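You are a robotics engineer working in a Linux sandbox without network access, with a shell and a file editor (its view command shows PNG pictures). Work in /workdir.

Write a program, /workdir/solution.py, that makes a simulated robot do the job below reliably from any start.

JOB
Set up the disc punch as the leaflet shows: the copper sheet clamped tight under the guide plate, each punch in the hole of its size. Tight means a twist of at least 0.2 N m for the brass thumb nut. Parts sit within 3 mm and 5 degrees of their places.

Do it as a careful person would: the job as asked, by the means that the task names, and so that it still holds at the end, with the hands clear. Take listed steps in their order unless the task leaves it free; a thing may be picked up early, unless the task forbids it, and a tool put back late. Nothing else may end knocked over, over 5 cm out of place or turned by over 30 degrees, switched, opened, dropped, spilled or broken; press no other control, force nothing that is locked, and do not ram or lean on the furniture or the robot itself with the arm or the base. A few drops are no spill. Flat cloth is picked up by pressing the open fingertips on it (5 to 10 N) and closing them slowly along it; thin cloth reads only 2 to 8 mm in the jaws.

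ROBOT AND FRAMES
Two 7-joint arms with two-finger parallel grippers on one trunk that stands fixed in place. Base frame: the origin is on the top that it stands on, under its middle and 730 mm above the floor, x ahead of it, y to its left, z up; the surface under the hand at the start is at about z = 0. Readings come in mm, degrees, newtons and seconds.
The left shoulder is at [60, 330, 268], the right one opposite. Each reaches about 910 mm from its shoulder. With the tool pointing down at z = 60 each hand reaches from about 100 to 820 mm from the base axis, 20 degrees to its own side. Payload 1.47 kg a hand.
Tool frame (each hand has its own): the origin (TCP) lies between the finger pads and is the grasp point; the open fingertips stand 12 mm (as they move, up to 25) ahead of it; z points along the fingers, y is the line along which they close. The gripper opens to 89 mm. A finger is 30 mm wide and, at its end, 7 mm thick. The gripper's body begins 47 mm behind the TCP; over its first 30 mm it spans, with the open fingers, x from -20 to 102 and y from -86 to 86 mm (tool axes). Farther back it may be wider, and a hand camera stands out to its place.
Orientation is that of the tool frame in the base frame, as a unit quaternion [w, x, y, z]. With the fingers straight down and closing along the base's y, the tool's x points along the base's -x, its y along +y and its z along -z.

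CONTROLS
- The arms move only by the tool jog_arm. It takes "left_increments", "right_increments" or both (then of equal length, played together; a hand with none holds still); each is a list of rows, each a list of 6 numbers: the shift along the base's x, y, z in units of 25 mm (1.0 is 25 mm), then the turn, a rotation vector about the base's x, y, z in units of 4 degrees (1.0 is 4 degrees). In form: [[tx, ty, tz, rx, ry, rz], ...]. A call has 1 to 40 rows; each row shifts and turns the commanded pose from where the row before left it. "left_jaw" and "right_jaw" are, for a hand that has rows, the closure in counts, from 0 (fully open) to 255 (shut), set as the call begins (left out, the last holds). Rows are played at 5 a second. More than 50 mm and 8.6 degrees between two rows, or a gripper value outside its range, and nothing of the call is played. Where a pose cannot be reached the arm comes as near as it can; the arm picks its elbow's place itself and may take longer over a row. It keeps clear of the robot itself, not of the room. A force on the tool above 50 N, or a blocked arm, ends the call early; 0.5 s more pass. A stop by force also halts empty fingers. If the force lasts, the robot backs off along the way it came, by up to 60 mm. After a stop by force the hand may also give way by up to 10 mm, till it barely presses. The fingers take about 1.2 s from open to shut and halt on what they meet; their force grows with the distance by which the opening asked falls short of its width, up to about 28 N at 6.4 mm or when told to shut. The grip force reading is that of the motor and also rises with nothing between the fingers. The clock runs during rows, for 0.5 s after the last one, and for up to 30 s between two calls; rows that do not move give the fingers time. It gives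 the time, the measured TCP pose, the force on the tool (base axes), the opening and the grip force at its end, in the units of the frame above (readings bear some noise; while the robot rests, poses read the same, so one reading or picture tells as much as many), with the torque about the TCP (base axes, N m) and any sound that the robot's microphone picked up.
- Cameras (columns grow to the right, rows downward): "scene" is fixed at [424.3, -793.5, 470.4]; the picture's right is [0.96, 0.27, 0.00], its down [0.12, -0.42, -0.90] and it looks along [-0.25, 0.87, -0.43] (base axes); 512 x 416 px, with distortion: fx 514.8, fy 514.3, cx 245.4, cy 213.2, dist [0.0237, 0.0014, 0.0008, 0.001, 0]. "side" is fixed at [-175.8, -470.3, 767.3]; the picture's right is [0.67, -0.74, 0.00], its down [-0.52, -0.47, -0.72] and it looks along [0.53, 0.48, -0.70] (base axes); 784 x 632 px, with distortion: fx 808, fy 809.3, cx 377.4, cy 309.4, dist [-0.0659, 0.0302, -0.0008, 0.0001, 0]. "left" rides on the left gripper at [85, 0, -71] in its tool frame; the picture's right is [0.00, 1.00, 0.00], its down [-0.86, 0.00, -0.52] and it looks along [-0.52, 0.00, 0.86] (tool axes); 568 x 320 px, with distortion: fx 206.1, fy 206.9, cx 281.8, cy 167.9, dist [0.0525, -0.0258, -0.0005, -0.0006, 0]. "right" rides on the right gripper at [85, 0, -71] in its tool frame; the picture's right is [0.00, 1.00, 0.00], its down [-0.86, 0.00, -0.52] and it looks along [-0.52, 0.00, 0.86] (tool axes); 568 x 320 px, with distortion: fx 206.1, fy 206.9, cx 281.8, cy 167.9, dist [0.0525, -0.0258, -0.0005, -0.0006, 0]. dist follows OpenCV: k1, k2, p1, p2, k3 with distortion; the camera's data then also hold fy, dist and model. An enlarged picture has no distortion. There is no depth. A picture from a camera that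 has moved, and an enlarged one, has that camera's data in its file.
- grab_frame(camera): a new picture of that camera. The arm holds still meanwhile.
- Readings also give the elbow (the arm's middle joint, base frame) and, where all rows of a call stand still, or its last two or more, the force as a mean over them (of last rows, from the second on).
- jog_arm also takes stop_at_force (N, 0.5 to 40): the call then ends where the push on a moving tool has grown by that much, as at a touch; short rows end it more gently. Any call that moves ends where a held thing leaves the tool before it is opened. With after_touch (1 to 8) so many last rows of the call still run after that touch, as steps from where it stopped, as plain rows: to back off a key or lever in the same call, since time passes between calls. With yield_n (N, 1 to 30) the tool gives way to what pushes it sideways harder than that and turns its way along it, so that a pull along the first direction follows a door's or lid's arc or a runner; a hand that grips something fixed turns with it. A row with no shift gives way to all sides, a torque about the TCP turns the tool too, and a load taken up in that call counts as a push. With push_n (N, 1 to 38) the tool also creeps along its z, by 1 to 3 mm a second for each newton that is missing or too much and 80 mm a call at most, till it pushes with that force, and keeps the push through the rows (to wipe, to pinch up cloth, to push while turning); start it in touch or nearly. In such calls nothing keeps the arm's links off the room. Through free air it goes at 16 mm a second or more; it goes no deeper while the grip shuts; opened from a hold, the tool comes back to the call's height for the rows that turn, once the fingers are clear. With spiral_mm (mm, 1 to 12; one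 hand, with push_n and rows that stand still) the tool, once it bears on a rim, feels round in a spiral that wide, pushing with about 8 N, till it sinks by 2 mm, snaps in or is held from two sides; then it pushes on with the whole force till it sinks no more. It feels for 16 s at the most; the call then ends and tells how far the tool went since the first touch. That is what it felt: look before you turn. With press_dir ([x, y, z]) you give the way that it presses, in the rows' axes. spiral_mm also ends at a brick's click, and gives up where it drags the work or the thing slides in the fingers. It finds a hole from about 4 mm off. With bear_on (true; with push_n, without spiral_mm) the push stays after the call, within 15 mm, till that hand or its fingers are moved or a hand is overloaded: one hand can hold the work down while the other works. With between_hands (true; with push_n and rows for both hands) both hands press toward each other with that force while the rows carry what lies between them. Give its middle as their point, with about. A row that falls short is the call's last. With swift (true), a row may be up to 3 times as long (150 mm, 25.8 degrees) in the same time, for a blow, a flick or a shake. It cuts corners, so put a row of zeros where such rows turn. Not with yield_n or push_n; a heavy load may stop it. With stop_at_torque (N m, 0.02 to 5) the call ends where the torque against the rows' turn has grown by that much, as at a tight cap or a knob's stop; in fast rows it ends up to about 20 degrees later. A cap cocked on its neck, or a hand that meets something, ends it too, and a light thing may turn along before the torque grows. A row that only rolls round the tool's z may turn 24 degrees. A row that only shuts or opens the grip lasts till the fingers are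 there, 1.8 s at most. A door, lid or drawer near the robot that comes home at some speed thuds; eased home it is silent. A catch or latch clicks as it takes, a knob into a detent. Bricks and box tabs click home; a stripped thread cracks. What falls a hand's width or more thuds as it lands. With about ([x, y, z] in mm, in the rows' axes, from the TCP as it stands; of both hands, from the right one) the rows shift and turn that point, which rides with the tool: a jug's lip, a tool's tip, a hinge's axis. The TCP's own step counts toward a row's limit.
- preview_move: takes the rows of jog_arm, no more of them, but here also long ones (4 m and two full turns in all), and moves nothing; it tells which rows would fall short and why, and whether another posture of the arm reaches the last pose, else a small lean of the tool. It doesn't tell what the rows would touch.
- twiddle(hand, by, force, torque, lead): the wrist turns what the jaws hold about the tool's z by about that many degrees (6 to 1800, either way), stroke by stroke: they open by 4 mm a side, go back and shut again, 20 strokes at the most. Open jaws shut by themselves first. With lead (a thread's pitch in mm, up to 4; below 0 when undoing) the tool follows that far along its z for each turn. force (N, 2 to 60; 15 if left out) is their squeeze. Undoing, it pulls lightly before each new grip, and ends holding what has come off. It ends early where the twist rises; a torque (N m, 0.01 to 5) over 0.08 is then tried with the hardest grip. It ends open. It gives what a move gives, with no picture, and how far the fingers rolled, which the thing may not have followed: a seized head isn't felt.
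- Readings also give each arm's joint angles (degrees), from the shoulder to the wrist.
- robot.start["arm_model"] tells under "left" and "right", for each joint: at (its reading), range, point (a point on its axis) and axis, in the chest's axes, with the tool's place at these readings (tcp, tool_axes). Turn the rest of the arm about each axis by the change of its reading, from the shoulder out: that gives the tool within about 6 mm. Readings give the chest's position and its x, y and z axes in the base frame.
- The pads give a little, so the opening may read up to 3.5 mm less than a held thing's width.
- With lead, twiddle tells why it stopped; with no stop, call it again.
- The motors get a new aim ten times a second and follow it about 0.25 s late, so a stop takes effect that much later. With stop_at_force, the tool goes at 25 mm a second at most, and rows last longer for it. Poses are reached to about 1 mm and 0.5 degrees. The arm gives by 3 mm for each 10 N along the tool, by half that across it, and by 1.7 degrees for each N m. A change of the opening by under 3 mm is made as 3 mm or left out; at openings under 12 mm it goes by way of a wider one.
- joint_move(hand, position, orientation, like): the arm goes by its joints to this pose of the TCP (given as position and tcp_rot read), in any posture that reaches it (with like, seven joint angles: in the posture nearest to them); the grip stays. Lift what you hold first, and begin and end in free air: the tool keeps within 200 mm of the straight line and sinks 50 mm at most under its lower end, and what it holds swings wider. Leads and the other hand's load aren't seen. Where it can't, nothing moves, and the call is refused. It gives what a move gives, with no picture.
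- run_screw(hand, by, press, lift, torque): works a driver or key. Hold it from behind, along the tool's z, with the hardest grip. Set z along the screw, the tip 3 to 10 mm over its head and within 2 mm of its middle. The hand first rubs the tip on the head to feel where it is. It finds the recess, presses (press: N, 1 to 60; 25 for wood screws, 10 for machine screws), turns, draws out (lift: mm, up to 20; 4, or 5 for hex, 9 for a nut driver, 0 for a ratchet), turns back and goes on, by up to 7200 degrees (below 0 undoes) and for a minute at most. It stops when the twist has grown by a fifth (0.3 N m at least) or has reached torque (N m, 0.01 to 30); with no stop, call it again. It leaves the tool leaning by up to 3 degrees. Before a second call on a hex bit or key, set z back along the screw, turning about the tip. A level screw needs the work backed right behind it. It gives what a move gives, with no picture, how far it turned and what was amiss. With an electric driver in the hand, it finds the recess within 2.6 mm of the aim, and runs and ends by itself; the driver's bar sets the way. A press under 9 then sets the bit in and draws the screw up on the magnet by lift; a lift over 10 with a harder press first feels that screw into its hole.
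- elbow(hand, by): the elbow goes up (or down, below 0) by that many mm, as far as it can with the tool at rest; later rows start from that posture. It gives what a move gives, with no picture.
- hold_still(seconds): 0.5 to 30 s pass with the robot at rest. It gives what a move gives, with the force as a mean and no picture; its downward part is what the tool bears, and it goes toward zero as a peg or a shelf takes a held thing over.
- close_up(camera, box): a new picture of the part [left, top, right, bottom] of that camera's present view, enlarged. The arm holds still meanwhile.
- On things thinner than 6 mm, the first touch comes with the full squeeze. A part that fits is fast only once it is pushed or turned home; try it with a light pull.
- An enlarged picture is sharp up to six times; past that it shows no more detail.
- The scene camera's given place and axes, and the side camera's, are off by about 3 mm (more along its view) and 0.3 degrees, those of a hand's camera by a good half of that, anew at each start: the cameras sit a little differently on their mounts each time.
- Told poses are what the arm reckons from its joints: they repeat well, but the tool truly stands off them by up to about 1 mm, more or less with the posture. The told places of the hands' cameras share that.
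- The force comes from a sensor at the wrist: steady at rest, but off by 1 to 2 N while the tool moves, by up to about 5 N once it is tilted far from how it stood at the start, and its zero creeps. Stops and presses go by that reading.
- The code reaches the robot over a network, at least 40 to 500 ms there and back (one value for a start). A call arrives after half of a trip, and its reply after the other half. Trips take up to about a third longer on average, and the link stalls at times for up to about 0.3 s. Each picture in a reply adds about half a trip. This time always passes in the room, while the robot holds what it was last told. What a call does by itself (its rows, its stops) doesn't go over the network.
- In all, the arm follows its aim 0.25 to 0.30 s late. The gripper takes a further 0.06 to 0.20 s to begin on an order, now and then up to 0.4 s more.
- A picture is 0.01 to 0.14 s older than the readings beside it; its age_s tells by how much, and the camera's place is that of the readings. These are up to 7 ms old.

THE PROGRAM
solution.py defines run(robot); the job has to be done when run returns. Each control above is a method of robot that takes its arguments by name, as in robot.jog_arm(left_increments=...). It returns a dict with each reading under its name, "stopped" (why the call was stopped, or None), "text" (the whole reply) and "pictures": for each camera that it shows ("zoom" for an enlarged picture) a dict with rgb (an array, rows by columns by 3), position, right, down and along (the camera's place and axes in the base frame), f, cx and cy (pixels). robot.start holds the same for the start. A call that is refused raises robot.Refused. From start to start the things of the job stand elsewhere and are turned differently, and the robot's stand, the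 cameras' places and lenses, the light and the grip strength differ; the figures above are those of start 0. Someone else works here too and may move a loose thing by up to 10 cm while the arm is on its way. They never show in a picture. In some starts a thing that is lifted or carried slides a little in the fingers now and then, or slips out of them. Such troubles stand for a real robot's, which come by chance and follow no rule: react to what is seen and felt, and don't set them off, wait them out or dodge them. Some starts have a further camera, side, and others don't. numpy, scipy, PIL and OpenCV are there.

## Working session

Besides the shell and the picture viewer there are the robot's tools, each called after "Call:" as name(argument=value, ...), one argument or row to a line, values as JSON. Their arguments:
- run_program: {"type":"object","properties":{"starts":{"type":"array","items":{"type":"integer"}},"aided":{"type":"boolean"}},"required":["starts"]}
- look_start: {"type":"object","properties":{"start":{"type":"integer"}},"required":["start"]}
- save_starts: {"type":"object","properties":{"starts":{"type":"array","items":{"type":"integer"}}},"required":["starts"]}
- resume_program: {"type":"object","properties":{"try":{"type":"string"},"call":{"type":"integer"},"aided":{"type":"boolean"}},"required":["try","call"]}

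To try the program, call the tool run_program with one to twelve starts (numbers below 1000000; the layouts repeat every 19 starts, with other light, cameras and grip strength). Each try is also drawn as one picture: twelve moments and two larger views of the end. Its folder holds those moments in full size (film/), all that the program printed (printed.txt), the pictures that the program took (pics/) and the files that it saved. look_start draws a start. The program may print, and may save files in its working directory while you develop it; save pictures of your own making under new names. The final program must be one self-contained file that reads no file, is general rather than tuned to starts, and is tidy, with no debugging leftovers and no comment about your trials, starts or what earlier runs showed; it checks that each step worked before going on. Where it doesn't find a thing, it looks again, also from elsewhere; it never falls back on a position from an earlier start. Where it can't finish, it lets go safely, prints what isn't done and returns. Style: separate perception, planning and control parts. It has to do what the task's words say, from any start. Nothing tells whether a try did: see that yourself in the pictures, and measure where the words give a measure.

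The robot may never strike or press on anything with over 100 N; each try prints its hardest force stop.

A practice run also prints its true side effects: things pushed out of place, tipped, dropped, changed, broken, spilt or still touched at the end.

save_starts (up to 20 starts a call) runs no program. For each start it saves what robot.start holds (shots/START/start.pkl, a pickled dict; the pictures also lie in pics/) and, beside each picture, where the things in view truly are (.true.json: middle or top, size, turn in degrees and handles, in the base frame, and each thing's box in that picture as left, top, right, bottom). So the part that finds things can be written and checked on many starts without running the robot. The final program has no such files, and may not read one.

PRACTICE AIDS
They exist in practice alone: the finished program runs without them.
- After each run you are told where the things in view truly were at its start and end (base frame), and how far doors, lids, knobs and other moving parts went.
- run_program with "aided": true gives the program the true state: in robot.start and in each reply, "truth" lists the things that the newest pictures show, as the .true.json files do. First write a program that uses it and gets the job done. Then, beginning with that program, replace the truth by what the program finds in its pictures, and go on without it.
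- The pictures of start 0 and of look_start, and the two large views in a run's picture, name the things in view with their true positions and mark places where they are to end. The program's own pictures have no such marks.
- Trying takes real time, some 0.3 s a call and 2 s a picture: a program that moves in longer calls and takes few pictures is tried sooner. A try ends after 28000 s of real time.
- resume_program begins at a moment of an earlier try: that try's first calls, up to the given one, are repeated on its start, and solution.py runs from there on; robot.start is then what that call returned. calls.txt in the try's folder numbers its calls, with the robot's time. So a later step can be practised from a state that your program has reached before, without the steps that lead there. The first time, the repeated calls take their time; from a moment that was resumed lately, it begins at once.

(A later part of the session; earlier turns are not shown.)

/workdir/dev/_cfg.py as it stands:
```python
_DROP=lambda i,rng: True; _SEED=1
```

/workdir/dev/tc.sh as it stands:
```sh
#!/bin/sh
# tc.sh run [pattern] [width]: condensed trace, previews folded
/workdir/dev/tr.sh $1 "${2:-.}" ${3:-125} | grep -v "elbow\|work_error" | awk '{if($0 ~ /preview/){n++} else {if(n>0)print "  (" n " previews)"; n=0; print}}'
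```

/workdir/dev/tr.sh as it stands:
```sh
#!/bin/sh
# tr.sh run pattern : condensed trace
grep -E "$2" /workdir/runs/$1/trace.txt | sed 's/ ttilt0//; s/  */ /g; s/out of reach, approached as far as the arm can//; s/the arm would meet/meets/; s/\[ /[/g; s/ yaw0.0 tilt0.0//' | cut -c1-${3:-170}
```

Call:
run_program(
  starts=[20,22,24,26,27,30,33,35],
  aided=true,
)

```text
start 20: the program ran to its end; ended at 442 s after 276 calls; force stops 0; side effects: none; picture: runs/034_start20/film.png
truly, at the start (base frame, mm): copper sheet middle [279.0, 186.0, 17.0], turned -88.0 degrees; guide plate middle [379.0, 189.0, 21.0], turned -88.0 degrees; ten millimetre punch middle [334.0, -222.0, 35.0], turned -82.0 degrees; twelve millimetre punch middle [344.0, -294.0, 35.0], turned -82.0 degrees; fourteen millimetre punch middle [339.0, -258.0, 35.0], turned -82.0 degrees; sixteen millimetre punch middle [195.0, -148.0, 30.0], turned 14.0 degrees; nineteen millimetre punch middle [190.0, -101.0, 30.0], turned -153.0 degrees; twenty-two millimetre punch middle [253.0, -241.0, 30.0], turned -147.0 degrees; twenty-five millimetre punch middle [211.0, -55.0, 30.0], turned 80.0 degrees; brass thumb nut middle [226.0, 41.0, 9.0], turned 95.0 degrees; brass thumb nut middle [397.0, -117.0, 9.0], turned 32.0 degrees; punch leaflet middle [532.0, -48.0, 133.0], turned -90.0 degrees; punch stand middle [360.0, -237.0, 10.0], turned -82.0 degrees; plate rest middle [329.0, 188.0, 8.0], turned -88.0 degrees; blue t-shirt middle [288.0, -548.0, 27.0], its own corners (two of the hem, then the upper outer ends) [[337.0, -493.0, 39.0], [338.0, -644.0, 6.0], [192.0, -563.0, 5.0], [320.0, -474.0, 31.0]], the middle of its top edge [333.0, -482.0, 6.0], 25% lying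 open
truly, at the end (base frame, mm): copper sheet middle [318.0, -49.0, 27.0], turned -90.0 degrees; guide plate middle [318.0, -48.0, 33.0], turned -90.0 degrees; ten millimetre punch middle [334.0, -222.0, 35.0], turned -82.0 degrees; twelve millimetre punch middle [344.0, -294.0, 35.0], turned -82.0 degrees; fourteen millimetre punch middle [339.0, -258.0, 35.0], turned -82.0 degrees; sixteen millimetre punch middle [195.0, -148.0, 30.0], turned 14.0 degrees; nineteen millimetre punch middle [190.0, -101.0, 30.0], turned -153.0 degrees; twenty-two millimetre punch middle [253.0, -241.0, 30.0], turned -147.0 degrees; twenty-five millimetre punch middle [211.0, -55.0, 30.0], turned 80.0 degrees; brass thumb nut middle [226.0, 41.0, 9.0], turned 95.0 degrees; brass thumb nut middle [397.0, -117.0, 9.0], turned 32.0 degrees; blue t-shirt middle [288.0, -548.0, 27.0], its own corners (two of the hem, then the upper outer ends) [[337.0, -493.0, 39.0], [338.0, -644.0, 6.0], [192.0, -563.0, 5.0], [320.0, -474.0, 31.0]], the middle of its top edge [333.0, -482.0, 6.0], 25% lying open; shirt tray middle [190.0, -556.0, 20.0], turned -90.0 degrees; gold end ball middle [190.0, 542.0, 7.0], turned -90.0 degrees; pendant bar middle [343.0, 688.0, 53.0], turned -90.0 degrees; gold end ball middle [194.0, 484.0, 7.0], turned -90.0 degrees
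[271] Stopped, since test over. Not done: put on the thumb nut, put on the thumb nut, put on the 25 mm punch, put on the 22 mm punch, pu
[276] cpu 20s

start 22: the program ran to its end; ended at 1581 s after 704 calls; force stops 0; side effects: none; picture: runs/034_start22/film.png
truly, at the start (base frame, mm): copper sheet middle [241.0, 154.0, 17.0], turned -81.0 degrees; guide plate middle [340.0, 169.0, 21.0], turned -81.0 degrees; ten millimetre punch middle [306.0, -236.0, 35.0], turned -90.0 degrees; twelve millimetre punch middle [305.0, -308.0, 35.0], turned -90.0 degrees; fourteen millimetre punch middle [305.0, -272.0, 35.0], turned -90.0 degrees; sixteen millimetre punch middle [491.0, -50.0, 30.0], turned -68.0 degrees; nineteen millimetre punch middle [461.0, -317.0, 30.0], turned 74.0 degrees; twenty-two millimetre punch middle [219.0, -71.0, 30.0], turned 69.0 degrees; twenty-five millimetre punch middle [340.0, -70.0, 30.0], turned -126.0 degrees; brass thumb nut middle [193.0, -285.0, 9.0], turned 133.0 degrees; brass thumb nut middle [343.0, 37.0, 9.0], turned -120.0 degrees; blue t-shirt middle [388.0, -548.0, 27.0], its own corners (two of the hem, then the upper outer ends) [[437.0, -493.0, 39.0], [438.0, -644.0, 6.0], [292.0, -563.0, 5.0], [420.0, -474.0, 31.0]], the middle of its top edge [433.0, -482.0, 6.0], 25% lying open; punch stand middle [329.0, -254.0, 10.0], turned -90.0 degrees; shirt tray middle [290.0, -556.0, 20.0], turned -90.0 degrees; plate rest middle [291.0, 162.0, 8.0], turned -81.0 degrees; purple t-shirt middle [197.0, -565.0, 24.0], its own corners (two of the hem, then the upper outer ends) [[152.0, -543.0, 5.0], [184.0, -547.0, 6.0], [135.0, -534.0, 7.0], [227.0, -619.0, 5.0]], the middle of its top edge [204.0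, -496.0, 6.0], 28% lying open
truly, at the end (base frame, mm): copper sheet middle [463.0, -41.0, 16.0], turned -90.0 degrees; guide plate middle [340.0, 170.0, 21.0], turned -80.0 degrees; ten millimetre punch middle [306.0, -236.0, 35.0], turned -90.0 degrees; twelve millimetre punch middle [305.0, -308.0, 35.0], turned -90.0 degrees; fourteen millimetre punch middle [305.0, -272.0, 35.0], turned -90.0 degrees; sixteen millimetre punch middle [496.0, -50.0, 30.0], turned -65.0 degrees; nineteen millimetre punch middle [461.0, -317.0, 30.0], turned 74.0 degrees; twenty-two millimetre punch middle [219.0, -71.0, 30.0], turned 69.0 degrees; twenty-five millimetre punch middle [336.0, -70.0, 30.0], turned -124.0 degrees; brass thumb nut middle [193.0, -285.0, 9.0], turned 133.0 degrees; brass thumb nut middle [336.0, 37.0, 9.0], turned -117.0 degrees; purple t-shirt middle [197.0, -565.0, 24.0], its own corners (two of the hem, then the upper outer ends) [[152.0, -543.0, 5.0], [184.0, -547.0, 6.0], [135.0, -534.0, 7.0], [227.0, -619.0, 5.0]], the middle of its top edge [204.0, -496.0, 6.0], 28% lying open; shirt tray middle [290.0, -556.0, 20.0], turned -90.0 degrees; gold end ball middle [290.0, 542.0, 7.0], turned -90.0 degrees; blue t-shirt middle [388.0, -548.0, 27.0], its own corners (two of the hem, then the upper outer ends) [[437.0, -493.0, 39.0], [438.0, -644.0, 6.0], [292.0, -563.0, 5.0], [420.0, -474.0, 31.0]], the middle of its top edge [433.0, -482.0, 6.0], 25% lying open; gold end ball middle [294.0, 484.0, 7.0], turned -90.0 degrees
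[84] Setback: the copper sheet left the fingers.
[312] Setback: the copper sheet left the fingers.
[509] Setback: the guide plate may have shifted the sheet.
[642] Setback: the copper sheet doesn't show in its place.
[699] GIVEUP neither hand can get at the copper sheet
[699] Stopped, since neither hand can get at the copper sheet. Not done: put on the copper sheet, put on the guide plate, put on the thu
[704] cpu 112s

start 24: the program ran to its end; ended at 17422 s after 9501 calls; force stops 0; side effects: none; picture: runs/034_start24/film.png
truly, at the start (base frame, mm): copper sheet middle [304.0, 188.0, 17.0], turned -66.0 degrees; guide plate middle [396.0, 228.0, 21.0], turned -66.0 degrees; ten millimetre punch middle [354.0, -245.0, 35.0], turned -90.0 degrees; twelve millimetre punch middle [354.0, -317.0, 35.0], turned -90.0 degrees; fourteen millimetre punch middle [354.0, -281.0, 35.0], turned -90.0 degrees; sixteen millimetre punch middle [445.0, -188.0, 30.0], turned 110.0 degrees; nineteen millimetre punch middle [268.0, -110.0, 30.0], turned 3.0 degrees; twenty-two millimetre punch middle [343.0, -70.0, 30.0], turned 108.0 degrees; twenty-five millimetre punch middle [227.0, -175.0, 30.0], turned 171.0 degrees; brass thumb nut middle [243.0, -242.0, 9.0], turned -173.0 degrees; brass thumb nut middle [330.0, -21.0, 9.0], turned 75.0 degrees; punch leaflet middle [580.0, -134.0, 133.0], turned -86.0 degrees; punch stand middle [378.0, -263.0, 10.0], turned -90.0 degrees; blue t-shirt middle [388.0, -548.0, 27.0], its own corners (two of the hem, then the upper outer ends) [[437.0, -493.0, 39.0], [438.0, -644.0, 6.0], [292.0, -563.0, 5.0], [420.0, -474.0, 31.0]], the middle of its top edge [433.0, -482.0, 6.0], 25% lying open; plate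 rest middle [350.0, 208.0, 8.0], turned -66.0 degrees; shirt tray middle [290.0, -556.0, 20.0], turned -90.0 degrees
truly, at the end (base frame, mm): copper sheet middle [371.0, 44.0, 14.0], turned -131.0 degrees; guide plate middle [396.0, 228.0, 21.0], turned -66.0 degrees; ten millimetre punch middle [354.0, -245.0, 35.0], turned -90.0 degrees; twelve millimetre punch middle [354.0, -317.0, 35.0], turned -90.0 degrees; fourteen millimetre punch middle [354.0, -281.0, 35.0], turned -90.0 degrees; sixteen millimetre punch middle [445.0, -188.0, 30.0], turned 110.0 degrees; nineteen millimetre punch middle [268.0, -110.0, 30.0], turned 3.0 degrees; twenty-two millimetre punch middle [343.0, -70.0, 30.0], turned 108.0 degrees; twenty-five millimetre punch middle [227.0, -175.0, 30.0], turned 171.0 degrees; brass thumb nut middle [243.0, -242.0, 9.0], turned -173.0 degrees; brass thumb nut middle [330.0, -21.0, 9.0], turned 75.0 degrees; purple t-shirt middle [197.0, -565.0, 24.0], its own corners (two of the hem, then the upper outer ends) [[152.0, -543.0, 5.0], [184.0, -547.0, 6.0], [135.0, -534.0, 7.0], [227.0, -619.0, 5.0]], the middle of its top edge [204.0, -496.0, 6.0], 28% lying open; shirt tray middle [290.0, -556.0, 20.0], turned -90.0 degrees; gold end ball middle [290.0, 542.0, 7.0], turned -90.0 degrees; blue t-shirt middle [388.0, -548.0, 27.0], its own corners (two of the hem, then the upper outer ends) [[437.0, -493.0, 39.0], [438.0, -644.0, 6.0], [292.0, -563.0, 5.0], [420.0, -474.0, 31.0]], the middle of its top edge [433.0, -482.0, 6.0], 25% lying open; gold end ball middle [294.0, 484.0, 7.0], turned -90.0 degrees
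[206] Setback: the fingers get no hold on the copper sheet.
[325] Setback: the fingers get no hold on the copper sheet.
[445] Setback: the fingers get no hold on the copper sheet.
[570] Setback: the fingers get no hold on the copper sheet.
[646] Setback: the copper sheet doesn't show in its place.
[707] Setback: the copper sheet left the fingers.
[1293] Setback: no grip on the copper sheet lets it be put in its place.
[1879] Setback: no grip on the copper sheet lets it be put in its place.
[2465] Setback: no grip on the copper sheet lets it be put in its place.
[3051] Setback: no grip on the copper sheet lets it be put in its place.
[3637] Setback: no grip on the copper sheet lets it be put in its place.
[4223] Setback: no grip on the copper sheet lets it be put in its place.
[4809] Setback: no grip on the copper sheet lets it be put in its place.
[5395] Setback: no grip on the copper sheet lets it be put in its place.
[5981] Setback: no grip on the copper sheet lets it be put in its place.
[6567] Setback: no grip on the copper sheet lets it be put in its place.
[7153] Setback: no grip on the copper sheet lets it be put in its place.
[7739] Setback: no grip on the copper sheet lets it be put in its place.
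[8325] Setback: no grip on the copper sheet lets it be put in its place.
[8911] Setback: no grip on the copper sheet lets it be put in its place.
[9497] Setback: no grip on the copper sheet lets it be put in its place.
[9497] Stopped, since there were too many setbacks. Not done: put on the copper sheet, put on the guide plate, put on the thumb nut, put 
[9501] cpu 1223s

start 26: the program ran to its end; ended at 4397 s after 2237 calls; force stops 0; side effects: none; picture: runs/034_start26/film.png
truly, at the start (base frame, mm): copper sheet middle [305.0, 189.0, 17.0], turned -117.0 degrees; guide plate middle [394.0, 143.0, 21.0], turned -117.0 degrees; ten millimetre punch middle [345.0, -246.0, 35.0], turned -96.0 degrees; twelve millimetre punch middle [337.0, -318.0, 35.0], turned -96.0 degrees; fourteen millimetre punch middle [341.0, -282.0, 35.0], turned -96.0 degrees; sixteen millimetre punch middle [312.0, -89.0, 30.0], turned 1.0 degrees; nineteen millimetre punch middle [466.0, -220.0, 30.0], turned 163.0 degrees; twenty-two millimetre punch middle [230.0, -227.0, 30.0], turned 151.0 degrees; twenty-five millimetre punch middle [252.0, -85.0, 30.0], turned -144.0 degrees; brass thumb nut middle [509.0, 190.0, 9.0], turned -81.0 degrees; brass thumb nut middle [250.0, -38.0, 9.0], turned -84.0 degrees; blue t-shirt middle [388.0, -548.0, 27.0], its own corners (two of the hem, then the upper outer ends) [[437.0, -493.0, 39.0], [438.0, -644.0, 6.0], [292.0, -563.0, 5.0], [420.0, -474.0, 31.0]], the middle of its top edge [433.0, -482.0, 6.0], 25% lying open; punch stand middle [367.0, -267.0, 10.0], turned -96.0 degrees; shirt tray middle [290.0, -556.0, 20.0], turned -90.0 degrees; purple t-shirt middle [197.0, -565.0, 24.0], its own corners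 (two of the hem, then the upper outer ends) [[152.0, -543.0, 5.0], [184.0, -547.0, 6.0], [135.0, -534.0, 7.0], [227.0, -619.0, 5.0]], the middle of its top edge [204.0, -496.0, 6.0], 28% lying open; plate rest middle [350.0, 166.0, 8.0], turned -117.0 degrees
truly, at the end (base frame, mm): copper sheet middle [417.0, -48.0, 27.0], turned -90.0 degrees; guide plate middle [418.0, -48.0, 33.0], turned -90.0 degrees; ten millimetre punch middle [345.0, -246.0, 35.0], turned -96.0 degrees; twelve millimetre punch middle [337.0, -318.0, 35.0], turned -96.0 degrees; fourteen millimetre punch middle [341.0, -282.0, 35.0], turned -96.0 degrees; sixteen millimetre punch middle [312.0, -89.0, 30.0], turned 1.0 degrees; nineteen millimetre punch middle [466.0, -220.0, 30.0], turned 163.0 degrees; twenty-two millimetre punch middle [230.0, -227.0, 30.0], turned 151.0 degrees; twenty-five millimetre punch middle [252.0, -85.0, 30.0], turned -144.0 degrees; brass thumb nut middle [509.0, 190.0, 9.0], turned -81.0 degrees; brass thumb nut middle [250.0, -38.0, 9.0], turned -84.0 degrees; purple t-shirt middle [197.0, -565.0, 24.0], its own corners (two of the hem, then the upper outer ends) [[152.0, -543.0, 5.0], [184.0, -547.0, 6.0], [135.0, -534.0, 7.0], [227.0, -619.0, 5.0]], the middle of its top edge [204.0, -496.0, 6.0], 28% lying open; shirt tray middle [290.0, -556.0, 20.0], turned -90.0 degrees; gold end ball middle [290.0, 542.0, 7.0], turned -90.0 degrees; blue t-shirt middle [388.0, -548.0, 27.0], its own corners (two of the hem, then the upper outer ends) [[437.0, -493.0, 39.0], [438.0, -644.0, 6.0], [292.0, -563.0, 5.0], [420.0, -474.0, 31.0]], the middle of its top edge [433.0, -482.0, 6.0], 25% lying open; gold end ball middle [294.0, 484.0, 7.0], turned -90.0 degrees
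[211] Setback: the copper sheet left the fingers.
[342] Setback: the copper sheet left the fingers.
[458] Setback: the copper sheet left the fingers.
[575] Setback: the copper sheet left the fingers.
[692] Setback: the copper sheet left the fingers.
[809] Setback: the copper sheet left the fingers.
[923] Setback: the copper sheet left the fingers.
[1046] Setback: the copper sheet left the fingers.
[1160] Setback: the copper sheet left the fingers.
[1274] Setback: the copper sheet left the fingers.
[1391] Setback: the copper sheet left the fingers.
[1508] Setback: the copper sheet left the fingers.
[1622] Setback: the copper sheet left the fingers.
[1739] Setback: the copper sheet left the fingers.
[1873] Setback: the copper sheet left the fingers.
[2150] Setback: the guide plate may have shifted the sheet.
[2231] Stopped, since test over. Not done: put on the thumb nut, put on the thumb nut, put on the 25 mm punch, put on the 22 mm punch, pu
[2237] cpu 853s

start 27: the program ran to its end; ended at 462 s after 275 calls; force stops 0; side effects: none; picture: runs/034_start27/film.png
truly, at the start (base frame, mm): copper sheet middle [210.0, 194.0, 17.0], turned -82.0 degrees; guide plate middle [309.0, 208.0, 21.0], turned -82.0 degrees; ten millimetre punch middle [300.0, -232.0, 35.0], turned -98.0 degrees; twelve millimetre punch middle [290.0, -303.0, 35.0], turned -98.0 degrees; fourteen millimetre punch middle [295.0, -268.0, 35.0], turned -98.0 degrees; sixteen millimetre punch middle [186.0, -140.0, 30.0], turned 34.0 degrees; nineteen millimetre punch middle [197.0, -302.0, 30.0], turned 130.0 degrees; twenty-two millimetre punch middle [82.0, -203.0, 30.0], turned -26.0 degrees; twenty-five millimetre punch middle [86.0, -71.0, 30.0], turned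 170.0 degrees; brass thumb nut middle [202.0, -39.0, 9.0], turned 171.0 degrees; brass thumb nut middle [201.0, 25.0, 9.0], turned 110.0 degrees; punch leaflet middle [516.0, -64.0, 133.0], turned -86.0 degrees; blue t-shirt middle [288.0, -548.0, 27.0], its own corners (two of the hem, then the upper outer ends) [[337.0, -493.0, 39.0], [338.0, -644.0, 6.0], [192.0, -563.0, 5.0], [320.0, -474.0, 31.0]], the middle of its top edge [333.0, -482.0, 6.0], 25% lying open; plate rest middle [259.0, 201.0, 8.0], turned -82.0 degrees; punch stand middle [322.0, -253.0, 10.0], turned -98.0 degrees; shirt tray middle [190.0, -556.0, 20.0], turned -90.0 degrees
truly, at the end (base frame, mm): copper sheet middle [318.0, -49.0, 27.0], turned -91.0 degrees; guide plate middle [318.0, -48.0, 33.0], turned -90.0 degrees; ten millimetre punch middle [300.0, -232.0, 35.0], turned -98.0 degrees; twelve millimetre punch middle [290.0, -303.0, 35.0], turned -98.0 degrees; fourteen millimetre punch middle [295.0, -268.0, 35.0], turned -98.0 degrees; sixteen millimetre punch middle [186.0, -140.0, 30.0], turned 34.0 degrees; nineteen millimetre punch middle [197.0, -302.0, 30.0], turned 130.0 degrees; twenty-two millimetre punch middle [82.0, -203.0, 30.0], turned -26.0 degrees; twenty-five millimetre punch middle [86.0, -71.0, 30.0], turned 170.0 degrees; brass thumb nut middle [202.0, -39.0, 9.0], turned 171.0 degrees; brass thumb nut middle [180.0, 39.0, 9.0], turned 98.0 degrees; blue t-shirt middle [288.0, -548.0, 27.0], its own corners (two of the hem, then the upper outer ends) [[337.0, -493.0, 39.0], [338.0, -644.0, 6.0], [192.0, -563.0, 5.0], [320.0, -474.0, 31.0]], the middle of its top edge [333.0, -482.0, 6.0], 25% lying open; shirt tray middle [190.0, -556.0, 20.0], turned -90.0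 degrees; gold end ball middle [190.0, 542.0, 7.0], turned -90.0 degrees; purple t-shirt middle [97.0, -565.0, 24.0], its own corners (two of the hem, then the upper outer ends) [[52.0, -543.0, 5.0], [84.0, -547.0, 6.0], [35.0, -534.0, 7.0], [127.0, -619.0, 5.0]], the middle of its top edge [104.0, -496.0, 6.0], 28% lying open; pendant leaflet middle [531.0, 547.0, 133.0], turned -90.0 degrees
[270] Stopped, since test over. Not done: put on the thumb nut, put on the thumb nut, put on the 25 mm punch, put on the 22 mm punch, pu
[275] cpu 18s

start 30: the program ran to its end; ended at 451 s after 271 calls; force stops 0; side effects: none; picture: runs/034_start30/film.png
truly, at the start (base frame, mm): copper sheet middle [162.0, 174.0, 17.0], turned -82.0 degrees; guide plate middle [261.0, 188.0, 21.0], turned -82.0 degrees; ten millimetre punch middle [203.0, -285.0, 35.0], turned -85.0 degrees; twelve millimetre punch middle [209.0, -357.0, 35.0], turned -85.0 degrees; fourteen millimetre punch middle [206.0, -321.0, 35.0], turned -85.0 degrees; sixteen millimetre punch middle [344.0, -113.0, 30.0], turned -92.0 degrees; nineteen millimetre punch middle [161.0, -51.0, 30.0], turned -96.0 degrees; twenty-two millimetre punch middle [143.0, -276.0, 30.0], turned -152.0 degrees; twenty-five millimetre punch middle [204.0, -167.0, 30.0], turned -25.0 degrees; brass thumb nut middle [83.0, -131.0, 9.0], turned 167.0 degrees; brass thumb nut middle [346.0, -336.0, 9.0], turned -13.0 degrees; punch leaflet middle [482.0, -48.0, 133.0], turned -90.0 degrees; blue t-shirt middle [238.0, -548.0, 27.0], its own corners (two of the hem, then the upper outer ends) [[286.0, -493.0, 39.0], [288.0, -644.0, 6.0], [142.0, -563.0, 5.0], [269.0, -474.0, 31.0]], the middle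 of its top edge [283.0, -482.0, 6.0], 25% lying open; shirt tray middle [140.0, -556.0, 20.0], turned -90.0 degrees; punch stand middle [228.0, -301.0, 10.0], turned -85.0 degrees
truly, at the end (base frame, mm): copper sheet middle [268.0, -48.0, 27.0], turned -90.0 degrees; guide plate middle [268.0, -48.0, 33.0], turned -90.0 degrees; ten millimetre punch middle [203.0, -285.0, 35.0], turned -85.0 degrees; twelve millimetre punch middle [209.0, -357.0, 35.0], turned -85.0 degrees; fourteen millimetre punch middle [206.0, -321.0, 35.0], turned -85.0 degrees; sixteen millimetre punch middle [344.0, -113.0, 30.0], turned -92.0 degrees; nineteen millimetre punch middle [161.0, -51.0, 30.0], turned -96.0 degrees; twenty-two millimetre punch middle [143.0, -276.0, 30.0], turned -152.0 degrees; twenty-five millimetre punch middle [204.0, -167.0, 30.0], turned -25.0 degrees; brass thumb nut middle [83.0, -131.0, 9.0], turned 167.0 degrees; brass thumb nut middle [346.0, -336.0, 9.0], turned -13.0 degrees; blue t-shirt middle [238.0, -548.0, 27.0], its own corners (two of the hem, then the upper outer ends) [[286.0, -493.0, 39.0], [288.0, -644.0, 6.0], [142.0, -563.0, 5.0], [269.0, -474.0, 31.0]], the middle of its top edge [283.0, -482.0, 6.0], 25% lying open; pendant leaflet middle [482.0, 546.0, 133.0], turned -90.0 degrees; shirt tray middle [140.0, -556.0, 20.0], turned -90.0 degrees; gold end ball middle [144.0, 484.0, 7.0], turned -90.0 degrees; cream round bead middle [217.0, 414.0, 9.0], turned -90.0 degrees
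[266] Stopped, since test over. Not done: put on the thumb nut, put on the thumb nut, put on the 25 mm punch, put on the 22 mm punch, pu
[271] cpu 18s

start 33: the program ran to its end; ended at 476 s after 292 calls; force stops 0; side effects: none; picture: runs/034_start33/film.png
truly, at the start (base frame, mm): copper sheet middle [307.0, 224.0, 17.0], turned -101.0 degrees; guide plate middle [406.0, 206.0, 21.0], turned -101.0 degrees; ten millimetre punch middle [370.0, -251.0, 35.0], turned -87.0 degrees; twelve millimetre punch middle [374.0, -323.0, 35.0], turned -87.0 degrees; fourteen millimetre punch middle [372.0, -287.0, 35.0], turned -87.0 degrees; sixteen millimetre punch middle [516.0, -260.0, 30.0], turned -34.0 degrees; nineteen millimetre punch middle [571.0, -226.0, 30.0], turned -73.0 degrees; twenty-two millimetre punch middle [185.0, -230.0, 30.0], turned 70.0 degrees; twenty-five millimetre punch middle [283.0, -189.0, 30.0], turned 135.0 degrees; brass thumb nut middle [294.0, 46.0, 9.0], turned 150.0 degrees; brass thumb nut middle [299.0, -328.0, 9.0], turned -55.0 degrees; punch leaflet middle [572.0, 42.0, 133.0], turned -89.0 degrees; punch stand middle [395.0, -268.0, 10.0], turned -87.0 degrees; blue t-shirt middle [388.0, -548.0, 27.0], its own corners (two of the hem, then the upper outer ends) [[437.0, -493.0, 39.0], [438.0, -644.0, 6.0], [292.0, -563.0, 5.0], [420.0, -474.0, 31.0]], the middle of its top edge [433.0, -482.0, 6.0], 25% lying open; plate rest middle [357.0, 215.0, 8.0], turned -101.0 degrees; shirt tray middle [290.0, -556.0, 20.0], turned -90.0 degrees
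truly, at the end (base frame, mm): copper sheet middle [418.0, -49.0, 27.0], turned -90.0 degrees; guide plate middle [418.0, -49.0, 33.0], turned -90.0 degrees; ten millimetre punch middle [370.0, -251.0, 35.0], turned -87.0 degrees; twelve millimetre punch middle [374.0, -323.0, 35.0], turned -87.0 degrees; fourteen millimetre punch middle [372.0, -287.0, 35.0], turned -87.0 degrees; sixteen millimetre punch middle [516.0, -260.0, 30.0], turned -34.0 degrees; nineteen millimetre punch middle [571.0, -226.0, 30.0], turned -73.0 degrees; twenty-two millimetre punch middle [185.0, -230.0, 30.0], turned 70.0 degrees; twenty-five millimetre punch middle [283.0, -189.0, 30.0], turned 135.0 degrees; brass thumb nut middle [294.0, 46.0, 9.0], turned 150.0 degrees; brass thumb nut middle [299.0, -328.0, 9.0], turned -55.0 degrees; purple t-shirt middle [197.0, -565.0, 24.0], its own corners (two of the hem, then the upper outer ends) [[152.0, -543.0, 5.0], [184.0, -547.0, 6.0], [135.0, -534.0, 7.0], [227.0, -619.0, 5.0]], the middle of its top edge [204.0, -496.0, 6.0], 28% lying open; shirt tray middle [290.0, -556.0, 20.0], turned -90.0 degrees; gold end ball middle [290.0, 542.0, 7.0], turned -90.0 degrees; blue t-shirt middle [388.0, -548.0, 27.0], its own corners (two of the hem, then the upper outer ends) [[437.0, -493.0, 39.0], [438.0, -644.0, 6.0], [292.0, -563.0, 5.0], [420.0, -474.0, 31.0]], the middle of its top edge [433.0, -482.0, 6.0], 25% lying open; gold end ball middle [294.0, 484.0, 7.0], turned -90.0 degrees
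[287] Stopped, since test over. Not done: put on the thumb nut, put on the thumb nut, put on the 25 mm punch, put on the 22 mm punch, pu
[292] cpu 29s

start 35: the program ran to its end; ended at 253 s after 142 calls; force stops 0; side effects: none; picture: runs/034_start35/film.png
truly, at the start (base frame, mm): copper sheet middle [360.0, 147.0, 17.0], turned -94.0 degrees; guide plate middle [460.0, 141.0, 21.0], turned -94.0 degrees; ten millimetre punch middle [426.0, -315.0, 35.0], turned -81.0 degrees; twelve millimetre punch middle [437.0, -387.0, 35.0], turned -81.0 degrees; fourteen millimetre punch middle [431.0, -351.0, 35.0], turned -81.0 degrees; sixteen millimetre punch middle [403.0, 27.0, 30.0], turned 29.0 degrees; nineteen millimetre punch middle [366.0, -354.0, 30.0], turned -123.0 degrees; twenty-two millimetre punch middle [316.0, 22.0, 30.0], turned 13.0 degrees; twenty-five millimetre punch middle [183.0, -91.0, 30.0], turned -66.0 degrees; brass thumb nut middle [253.0, -165.0, 9.0], turned -140.0 degrees; brass thumb nut middle [295.0, -40.0, 9.0], turned 150.0 degrees; punch leaflet middle [632.0, -98.0, 133.0], turned -90.0 degrees; blue t-shirt middle [388.0, -598.0, 27.0], its own corners (two of the hem, then the upper outer ends) [[437.0, -543.0, 39.0], [438.0, -694.0, 6.0], [292.0, -613.0, 5.0], [420.0, -524.0, 31.0]], the middle of its top edge [433.0, -532.0, 6.0], 25% lying open; punch stand middle [452.0, -329.0, 10.0], turned -81.0 degrees; plate rest middle [410.0, 144.0, 8.0], turned -94.0 degrees; shirt tray middle [290.0, -606.0, 20.0], turned -90.0 degrees
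truly, at the end (base frame, mm): copper sheet middle [487.0, -24.0, 5.0], turned -101.0 degrees; guide plate middle [460.0, 141.0, 21.0], turned -94.0 degrees; ten millimetre punch middle [426.0, -315.0, 35.0], turned -81.0 degrees; twelve millimetre punch middle [437.0, -387.0, 35.0], turned -81.0 degrees; fourteen millimetre punch middle [431.0, -351.0, 35.0], turned -81.0 degrees; sixteen millimetre punch middle [403.0, 27.0, 30.0], turned 29.0 degrees; nineteen millimetre punch middle [366.0, -354.0, 30.0], turned -123.0 degrees; twenty-two millimetre punch middle [316.0, 22.0, 30.0], turned 13.0 degrees; twenty-five millimetre punch middle [183.0, -91.0, 30.0], turned -66.0 degrees; brass thumb nut middle [253.0, -165.0, 9.0], turned -140.0 degrees; brass thumb nut middle [295.0, -40.0, 9.0], turned 150.0 degrees; purple t-shirt middle [197.0, -615.0, 24.0], its own corners (two of the hem, then the upper outer ends) [[152.0, -593.0, 5.0], [184.0, -597.0, 6.0], [135.0, -584.0, 7.0], [227.0, -669.0, 5.0]], the middle of its top edge [204.0, -546.0, 6.0], 28% lying open; shirt tray middle [290.0, -606.0, 20.0], turned -90.0 degrees; gold end ball middle [290.0, 492.0, 7.0], turned -90.0 degrees; blue t-shirt middle [388.0, -598.0, 27.0], its own corners (two of the hem, then the upper outer ends) [[437.0, -543.0, 39.0], [438.0, -694.0, 6.0], [292.0, -613.0, 5.0], [420.0, -524.0, 31.0]], the middle of its top edge [433.0, -532.0, 6.0], 25% lying open; gold end ball middle [294.0, 434.0, 7.0], turned -90.0 degrees
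[137] GIVEUP neither hand can get at the copper sheet
[137] Stopped, since neither hand can get at the copper sheet. Not done: put on the copper sheet, put on the guide plate, put on the thu
[142] cpu 14s
```

```bash
cd /workdir; echo == 22; dev/tc.sh 034_start22 "grip |SABOT|ident|Setb|drag|set_d|lower|grip_seen|touch" 135 | head -36;  echo == 24; dev/tc.sh 034_start24 "grip |SABOT|ident|Setb|drag|set_d|lower|grip_seen|touch" 135 | awk 'NR<12 || (NR>46 && NR<70)'
```

```text
== 22
[76|174] identify #1 [241.8 154.1 17. ] -> copper sheet [241.3 154.2 16.8] yaw98.8 tilt0.0 q0.94 err[0.3 0.2 -0.7]
[83|190] grip True left copper sheet [241. 154.2 33.5] h99 p0 w58.0 f4.6
Setback: the copper sheet left the fingers.
[135|297] identify #4 [241.8 154.1 17. ] -> copper sheet [241.4 154.6 16.9] yaw101.3 tilt0.0 q0.94 err[0.4 -0.4 -0.6]
[145|317] grip True left copper sheet [241. 154. 34.6] h101 p0 w58.0 f5.2
[148|323] SABOTAGE copper sheet route 9/17 [338.2 46.1 110.7] h95 p-0
Setback: sabotage.
[196|418] identify #6 [367.5 -15. 102. ] -> None 
[205|434] identify #7 [397.5 5. 37. ] -> None 
[214|452] identify #8 [315. -25. 7.] -> None 
[223|470] identify #9 [512.5 -212.5 87. ] -> None 
[235|498] identify #10 [640. 117.5 37. ] -> None 
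[244|517] identify #11 [547.5 325. 92. ] -> None 
[254|534] identify #13 [346.7 19.5 17. ] -> copper sheet [347.2 17.5 16.3] yaw74.6 tilt13.5 q0.99 err[0.1 -0.3 -0.2] ttilt14
[266|578] touch gap 9.1 [-1.4, 0.7, 1.2] was [-0.5, 0.2, 0.1] stopped in row 39 (rig
[268|582] grip False right copper sheet [356.8 40.1 49.7] h-103 p-13 w62.4 f0.0
[283|626] touch gap 9.9 [-0.3, 0.0, 0.7] was [0.3, -0.8, -0.1] stopped in row 37 (lef
[285|629] grip False left copper sheet [356. 39.6 50.1] h-103 p-13 w63.2 f0.1
[301|674] touch gap 3.1 [-2.1, 0.0, -0.1] was [-0.3, 0.5, 0.1] stopped in row 5 (righ
[302|676] grip True right copper sheet [342.1 -14.5 27.9] h-104 p12 w58.0 f6.5
[306|682] grip_seen #17 [29.2 0. 17.1] d[0. 0.1 0.4] turn0.0 q0.70 err[0.4 -0.2 0.9] ttilt1
Setback: the copper sheet left the fingers.
[359|788] identify #20 [422.5 -47.5 17. ] -> copper sheet [418.9 -49.1 27. ] yaw90.2 tilt0.0 q0.91 err[-0.1 -0.1 -0.5]
[369|806] identify #21 [340.7 169. 27. ] -> guide plate [340. 169.5 25.7] yaw-81.2 tilt0.0 q0.86 err[-0. 0.5 -0.8]
[379|828] grip True left guide plate [340.3 169.4 38.8] h99 p-0 w56.0 f27.8
[382|834] SABOTAGE guide plate route 12/16 [412.3 -7.6 101.6] h92 p-0
Setback: sabotage.
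[430|929] identify #23 [372.5 -10. 29. ] -> guide plate [372. -8.6 26.5] yaw-89.7 tilt38.2 q0.60 err[0.4 0.4 0.2] ttilt38
[439|952] identify #24 [375. -7.5 20. ] -> guide plate [372. -8.8 26.6] yaw-89.6 tilt38.4 q0.59 err[0.4 0.3 0.3] ttilt38
[448|974] identify #25 [370. -10. 38.] -> guide plate [372. -8.7 26.5] yaw-89.7 tilt38.2 q0.60 err[0.4 0.3 0.1] ttilt38
[457|997] identify #26 [377.5 -7.5 11. ] -> guide plate [372. -8.7 26.5] yaw-89.6 tilt38.1 q0.59 err[0.4 0.4 0.1] ttilt38
[466|1019] identify #27 [367.5 -10. 47. ] -> guide plate [372. -8.7 26.6] yaw-89.6 tilt38.3 q0.59 err[0.4 0.4 0.3] ttilt38
[475|1041] identify #28 [364.6 -9.3 56. ] -> None 
[485|1064] identify #30 [372. -8.7 26.5] -> guide plate [372.1 -8.8 26.7] yaw-89.6 tilt38.1 q0.60 err[0.5 0.3 0.3] ttilt38
[500|1115] grip True left guide plate [361.1 -9.2 39.1] h90 p-0 w56.0 f27.7
[505|1124] grip_seen #32 [-0.1 0. 17.4] d[0.2 0.1 0.6] turn0.0 q0.53 err[0.3 -0.2 -0.4] ttilt1
== 24
[77|147] identify #1 [304.8 188.2 17. ] -> copper sheet [304.3 188.6 16.8] yaw113.7 tilt0.0 q0.97 err[0.3 0.6 -0.7]
[84|159] grip True left copper sheet [303.7 188.2 33.6] h114 p-0 w58.0 f4.7
[87|164] SABOTAGE copper sheet route 12/17 [401.4 12.6 95.6] h96 p0
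Setback: sabotage.
[139|251] identify #4 [366.6 57.2 17. ] -> copper sheet [368.9 59.8 6. ] yaw38.5 tilt10.0 q0.95 err[-0. -0.3 -0.5] ttilt10
[150|278] touch gap 6.3 [1.0, 0.1, 1.5] was [0.4, -0.1, 3.2] stopped in row 2 (left
[152|280] grip False left copper sheet [380.1 75.2 31.1] h-145 p-34 w63.2 f0.1
[163|305] touch gap 7.0 [0.0, -0.3, -0.5] was [0.5, -0.3, -0.8] stopped in row 39 (lef
[165|308] grip False left copper sheet [351.9 53.8 30.9] h41 p-25 w62.8 f0.2
[179|346] touch gap 6.7 [-0.2, -0.2, 0.7] was [0.1, 0.1, -0.3] stopped in row 40 (rig
[181|348] grip False right copper sheet [350.1 52.5 30.9] h-139 p30 w63.2 f0.0
[534|1068] grip False right copper sheet [365.5 67. 30.3] h36 p15 w63.2 f0.2
[549|1107] touch gap 6.6 [0.8, -0.4, 0.4] was [0.8, -0.4, -0.4] stopped in row 40 (lef
[551|1110] grip False left copper sheet [343.3 47.1 27.1] h-142 p-0 w62.8 f0.1
[567|1151] touch gap 5.5 [0.7, -0.4, 0.1] was [0.3, -0.2, -0.4] stopped in row 3 (righ
[569|1153] grip False right copper sheet [387.5 81. 25.7] h-142 p-0 w63.2 f0.1
Setback: the fingers get no hold on the copper sheet.
[619|1233] identify #32 [365. 59.2 17. ] -> copper sheet [367.8 62.4 5.7] yaw37.9 tilt9.3 q0.96 err[0.9 0.4 0.2] ttilt10
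[635|1277] touch gap 4.9 [0.1, -0.8, 2.0] was [0.5, -0.5, 1.8] stopped in row 6 (righ
[636|1278] grip True right copper sheet [385.3 84.3 26.1] h-142 p0 w56.9 f1.5
[640|1284] grip_seen #34 [-28.3 0. 19.1] d[0.2 0. 0.8] turn-0.0 q0.25 err[53. -111.8 60.4] ttilt9
[643|1292] lower_into_seat True [418.6 -20.1 46.6] h-90 p-0 off[0.8 0.4 -0.2]
Setback: the copper sheet doesn't show in its place.
[694|1375] identify #38 [363.4 61.1 17. ] -> copper sheet [365.8 63.5 5.5] yaw37.8 tilt9.0 q0.95 err[0.8 0.5 0. ] ttilt9
[702|1396] touch gap 7.1 [0.4, -0.2, -0.8] was [0.4, -0.2, -1.5] stopped in row 39 (lef
[703|1398] grip True left copper sheet [359.7 64.3 31.4] h-140 p30 w56.9 f1.5
Setback: the copper sheet left the fingers.
[758|1497] identify #41 [375.9 44.7 17. ] -> copper sheet [374.6 45.3 15. ] yaw47.6 tilt28.4 q0.95 err[0.8 0.2 -0.4] ttilt29
[763|1512] touch gap 9.3 [-0.4, 0.2, 0.8] was [0.2, -0.5, -1.3] stopped in row 11 (lef
[765|1517] drag copper sheet [357.1 75.7 15. ] yaw47.6 tilt28.4 q0.95 [342.4 68. 99.2] h30 p-35
[774|1528] identify #42 [357.1 75.7 15. ] -> None 
[824|1618] identify #44 [375.9 44.7 17. ] -> copper sheet [374.7 45.4 15. ] yaw47.5 tilt28.4 q0.95 err[0.9 0.2 -0.5] ttilt29
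[829|1633] touch gap 9.3 [-0.3, 0.1, 0.7] was [0.4, -0.7, -0.8] stopped in row 10 (lef
[831|1638] drag copper sheet [357.2 75.7 15. ] yaw47.5 tilt28.4 q0.95 [342.8 67.8 98.9] h30 p-35
```

```bash
cd /workdir && dev/tc.sh 034_start26 "grip |SABOT|ident.*copper|drag|set_d|lower|grip_seen|touch" 135 | awk 'NR>2 && NR<19 || (NR>48 && NR<58)'; echo == 35; dev/tc.sh 034_start35 | tail -7 | cut -c1-130;  echo == 22; dev/tc.sh 034_start22 "grip |SABOT|ident|Setb|drag|set_d|lower|grip_seen|touch|check|again" 135 | tail -17
```

```text
[89|174] SABOTAGE copper sheet route 7/17 [360.9 108.8 106.7] h73 p-0
[196|378] identify #10 [361. 110. 17.] -> copper sheet [360.4 108.5 27.7] yaw69.4 tilt0.0 q0.93 err[-0.6 0.5 -0.8]
[210|414] grip True right copper sheet [363.6 108.4 48. ] h-110 p-0 w57.4 f3.3
[314|613] identify #19 [361.8 112.3 17. ] -> copper sheet [360.4 108.6 27.9] yaw69.7 tilt0.0 q0.93 err[-0.6 0.6 -0.6]
[326|646] grip False right copper sheet [361.3 108.8 49.9] h-110 p1 w63.5 f0.2
[341|682] grip True left copper sheet [364.5 107.3 48.7] h69 p-0 w57.4 f4.1
[448|884] identify #29 [361.8 112.3 17. ] -> copper sheet [361.1 109.6 28.1] yaw69.1 tilt0.0 q0.93 err[0.1 0.6 -0.4]
[457|900] grip True left copper sheet [363.4 107.4 48.4] h69 p-0 w57.4 f4.4
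[564|1103] identify #38 [359.5 113.2 17. ] -> copper sheet [359.9 111. 27.7] yaw69.1 tilt0.0 q0.93 err[-0.1 0. -0.8]
[574|1120] grip True left copper sheet [362.5 109.2 48.5] h69 p0 w56.6 f3.1
[681|1324] identify #47 [359.5 113.2 17. ] -> copper sheet [360. 110.8 27.8] yaw69.5 tilt0.0 q0.93 err[-0. 0.8 -0.7]
[691|1341] grip True left copper sheet [362.2 109.9 48.7] h69 p-0 w56.6 f3.6
[798|1552] identify #56 [357.1 114. 17. ] -> copper sheet [358. 111.7 28.2] yaw69.2 tilt0.0 q0.93 err[0. -0.3 -0.3]
[808|1568] grip True left copper sheet [360.4 110. 48.6] h69 p-0 w57.4 f3.8
[915|1789] identify #65 [358. 116.4 17. ] -> copper sheet [357. 112.6 28. ] yaw69.3 tilt0.0 q0.94 err[0. 0.6 -0.5]
[922|1802] grip True left copper sheet [360. 111.1 48.3] h70 p0 w56.6 f3.5
[2222|4363] grip_seen #167 [0.3 0. 11.7] d[-0.4 0. -0.4] turn0.0 q0.57 err[-0.3 0.3 -0.2]
[2228|4376] lower_into_seat True [417.7 -48. 49. ] h90 p-0 off[-0.1 0.2 -0.3]
== 35
Setback: sabotage.
[127|221] count_parts #3 coppe:0.91 guide:0.89 thumb:0.77 thumb:0.77 19 mm:0.74 16 mm:0.73 25 mm:0.71 12 mm:0.71 14 mm:0.71 1
[128|226] INSTALL copper sheet
[137|236] identify #4 [481. -26. 17.] -> copper sheet [485. -23.8 5.3] yaw78.7 tilt6.0 q0.91 err[-2. 0.2 -0.2] ttilt6
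GIVEUP neither hand can get at the copper sheet
Stopped, since neither hand can get at the copper sheet. Not done: put on the copper sheet, put on the guide plate, put on th
cpu 14s
== 22
[509|1134] set_down guide plate [339.8 170.2 27. ] yaw-80.0 tilt0.2 q0.00
Setback: the guide plate may have shifted the sheet.
[557|1230] check_work #35 co:0.32/1.8 done 0
[567|1246] identify #36 [418.6 -49.8 25.4] -> copper sheet [418.5 -66.8 24.7] yaw89.6 tilt2.5 q0.46 err[-13.5 -20.9 -2.8]
[575|1268] grip False right copper sheet [419.8 -68.9 41.8] h90 p-14 w65.2 f0.4
[588|1311] grip False left copper sheet [419.3 -69.5 47.5] h91 p-14 w65.6 f0.0
[604|1358] grip False right copper sheet [419.4 -68.4 46.8] h-89 p14 w66.0 f0.2
[616|1386] grip False right copper sheet [419.9 -65.9 46. ] h-90 p-1 w64.8 f0.2
[631|1427] grip True left copper sheet [420. -67. 45.9] h90 p2 w58.8 f7.9
[635|1432] grip_seen #42 [-0.3 0. 16. ] d[0.4 0. 0. ] turn-0.0 q0.06 err[-43.4 -8.1 50.6] ttilt33
[638|1442] touch gap 8.6 [1.1, -0.3, 0.3] was [0.6, -0.6, -0.3] stopped in row 27 (lef
[639|1442] grip_seen #44 [0.1 0. 16. ] d[4.6 0. 8.9] turn-57.2 q0.40 err[-43.6 -11.8 6.5] ttilt32
[639|1442] lower_into_seat True [419.5 -48.4 47.6] h90 p0 off[1.4 -4.7 -4.2]
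[642|1448] seen_again #45 d[0.6 -0.6 -3.3] q0.42 experr[-44.9 -7.5 10.5] ttilt32
Setback: the copper sheet doesn't show in its place.
[689|1543] identify #46 [466.5 -41.3 1. ] -> copper sheet [462.7 -40.9 16.1] yaw90.1 tilt31.5 q0.90 err[-0.6 0.1 -0.4] ttilt32
[699|1560] identify #48 [462.7 -40.9 16.1] -> copper sheet [462.7 -41. 16. ] yaw90.0 tilt31.6 q0.88 err[-0.5 0. -0.4] ttilt32
```

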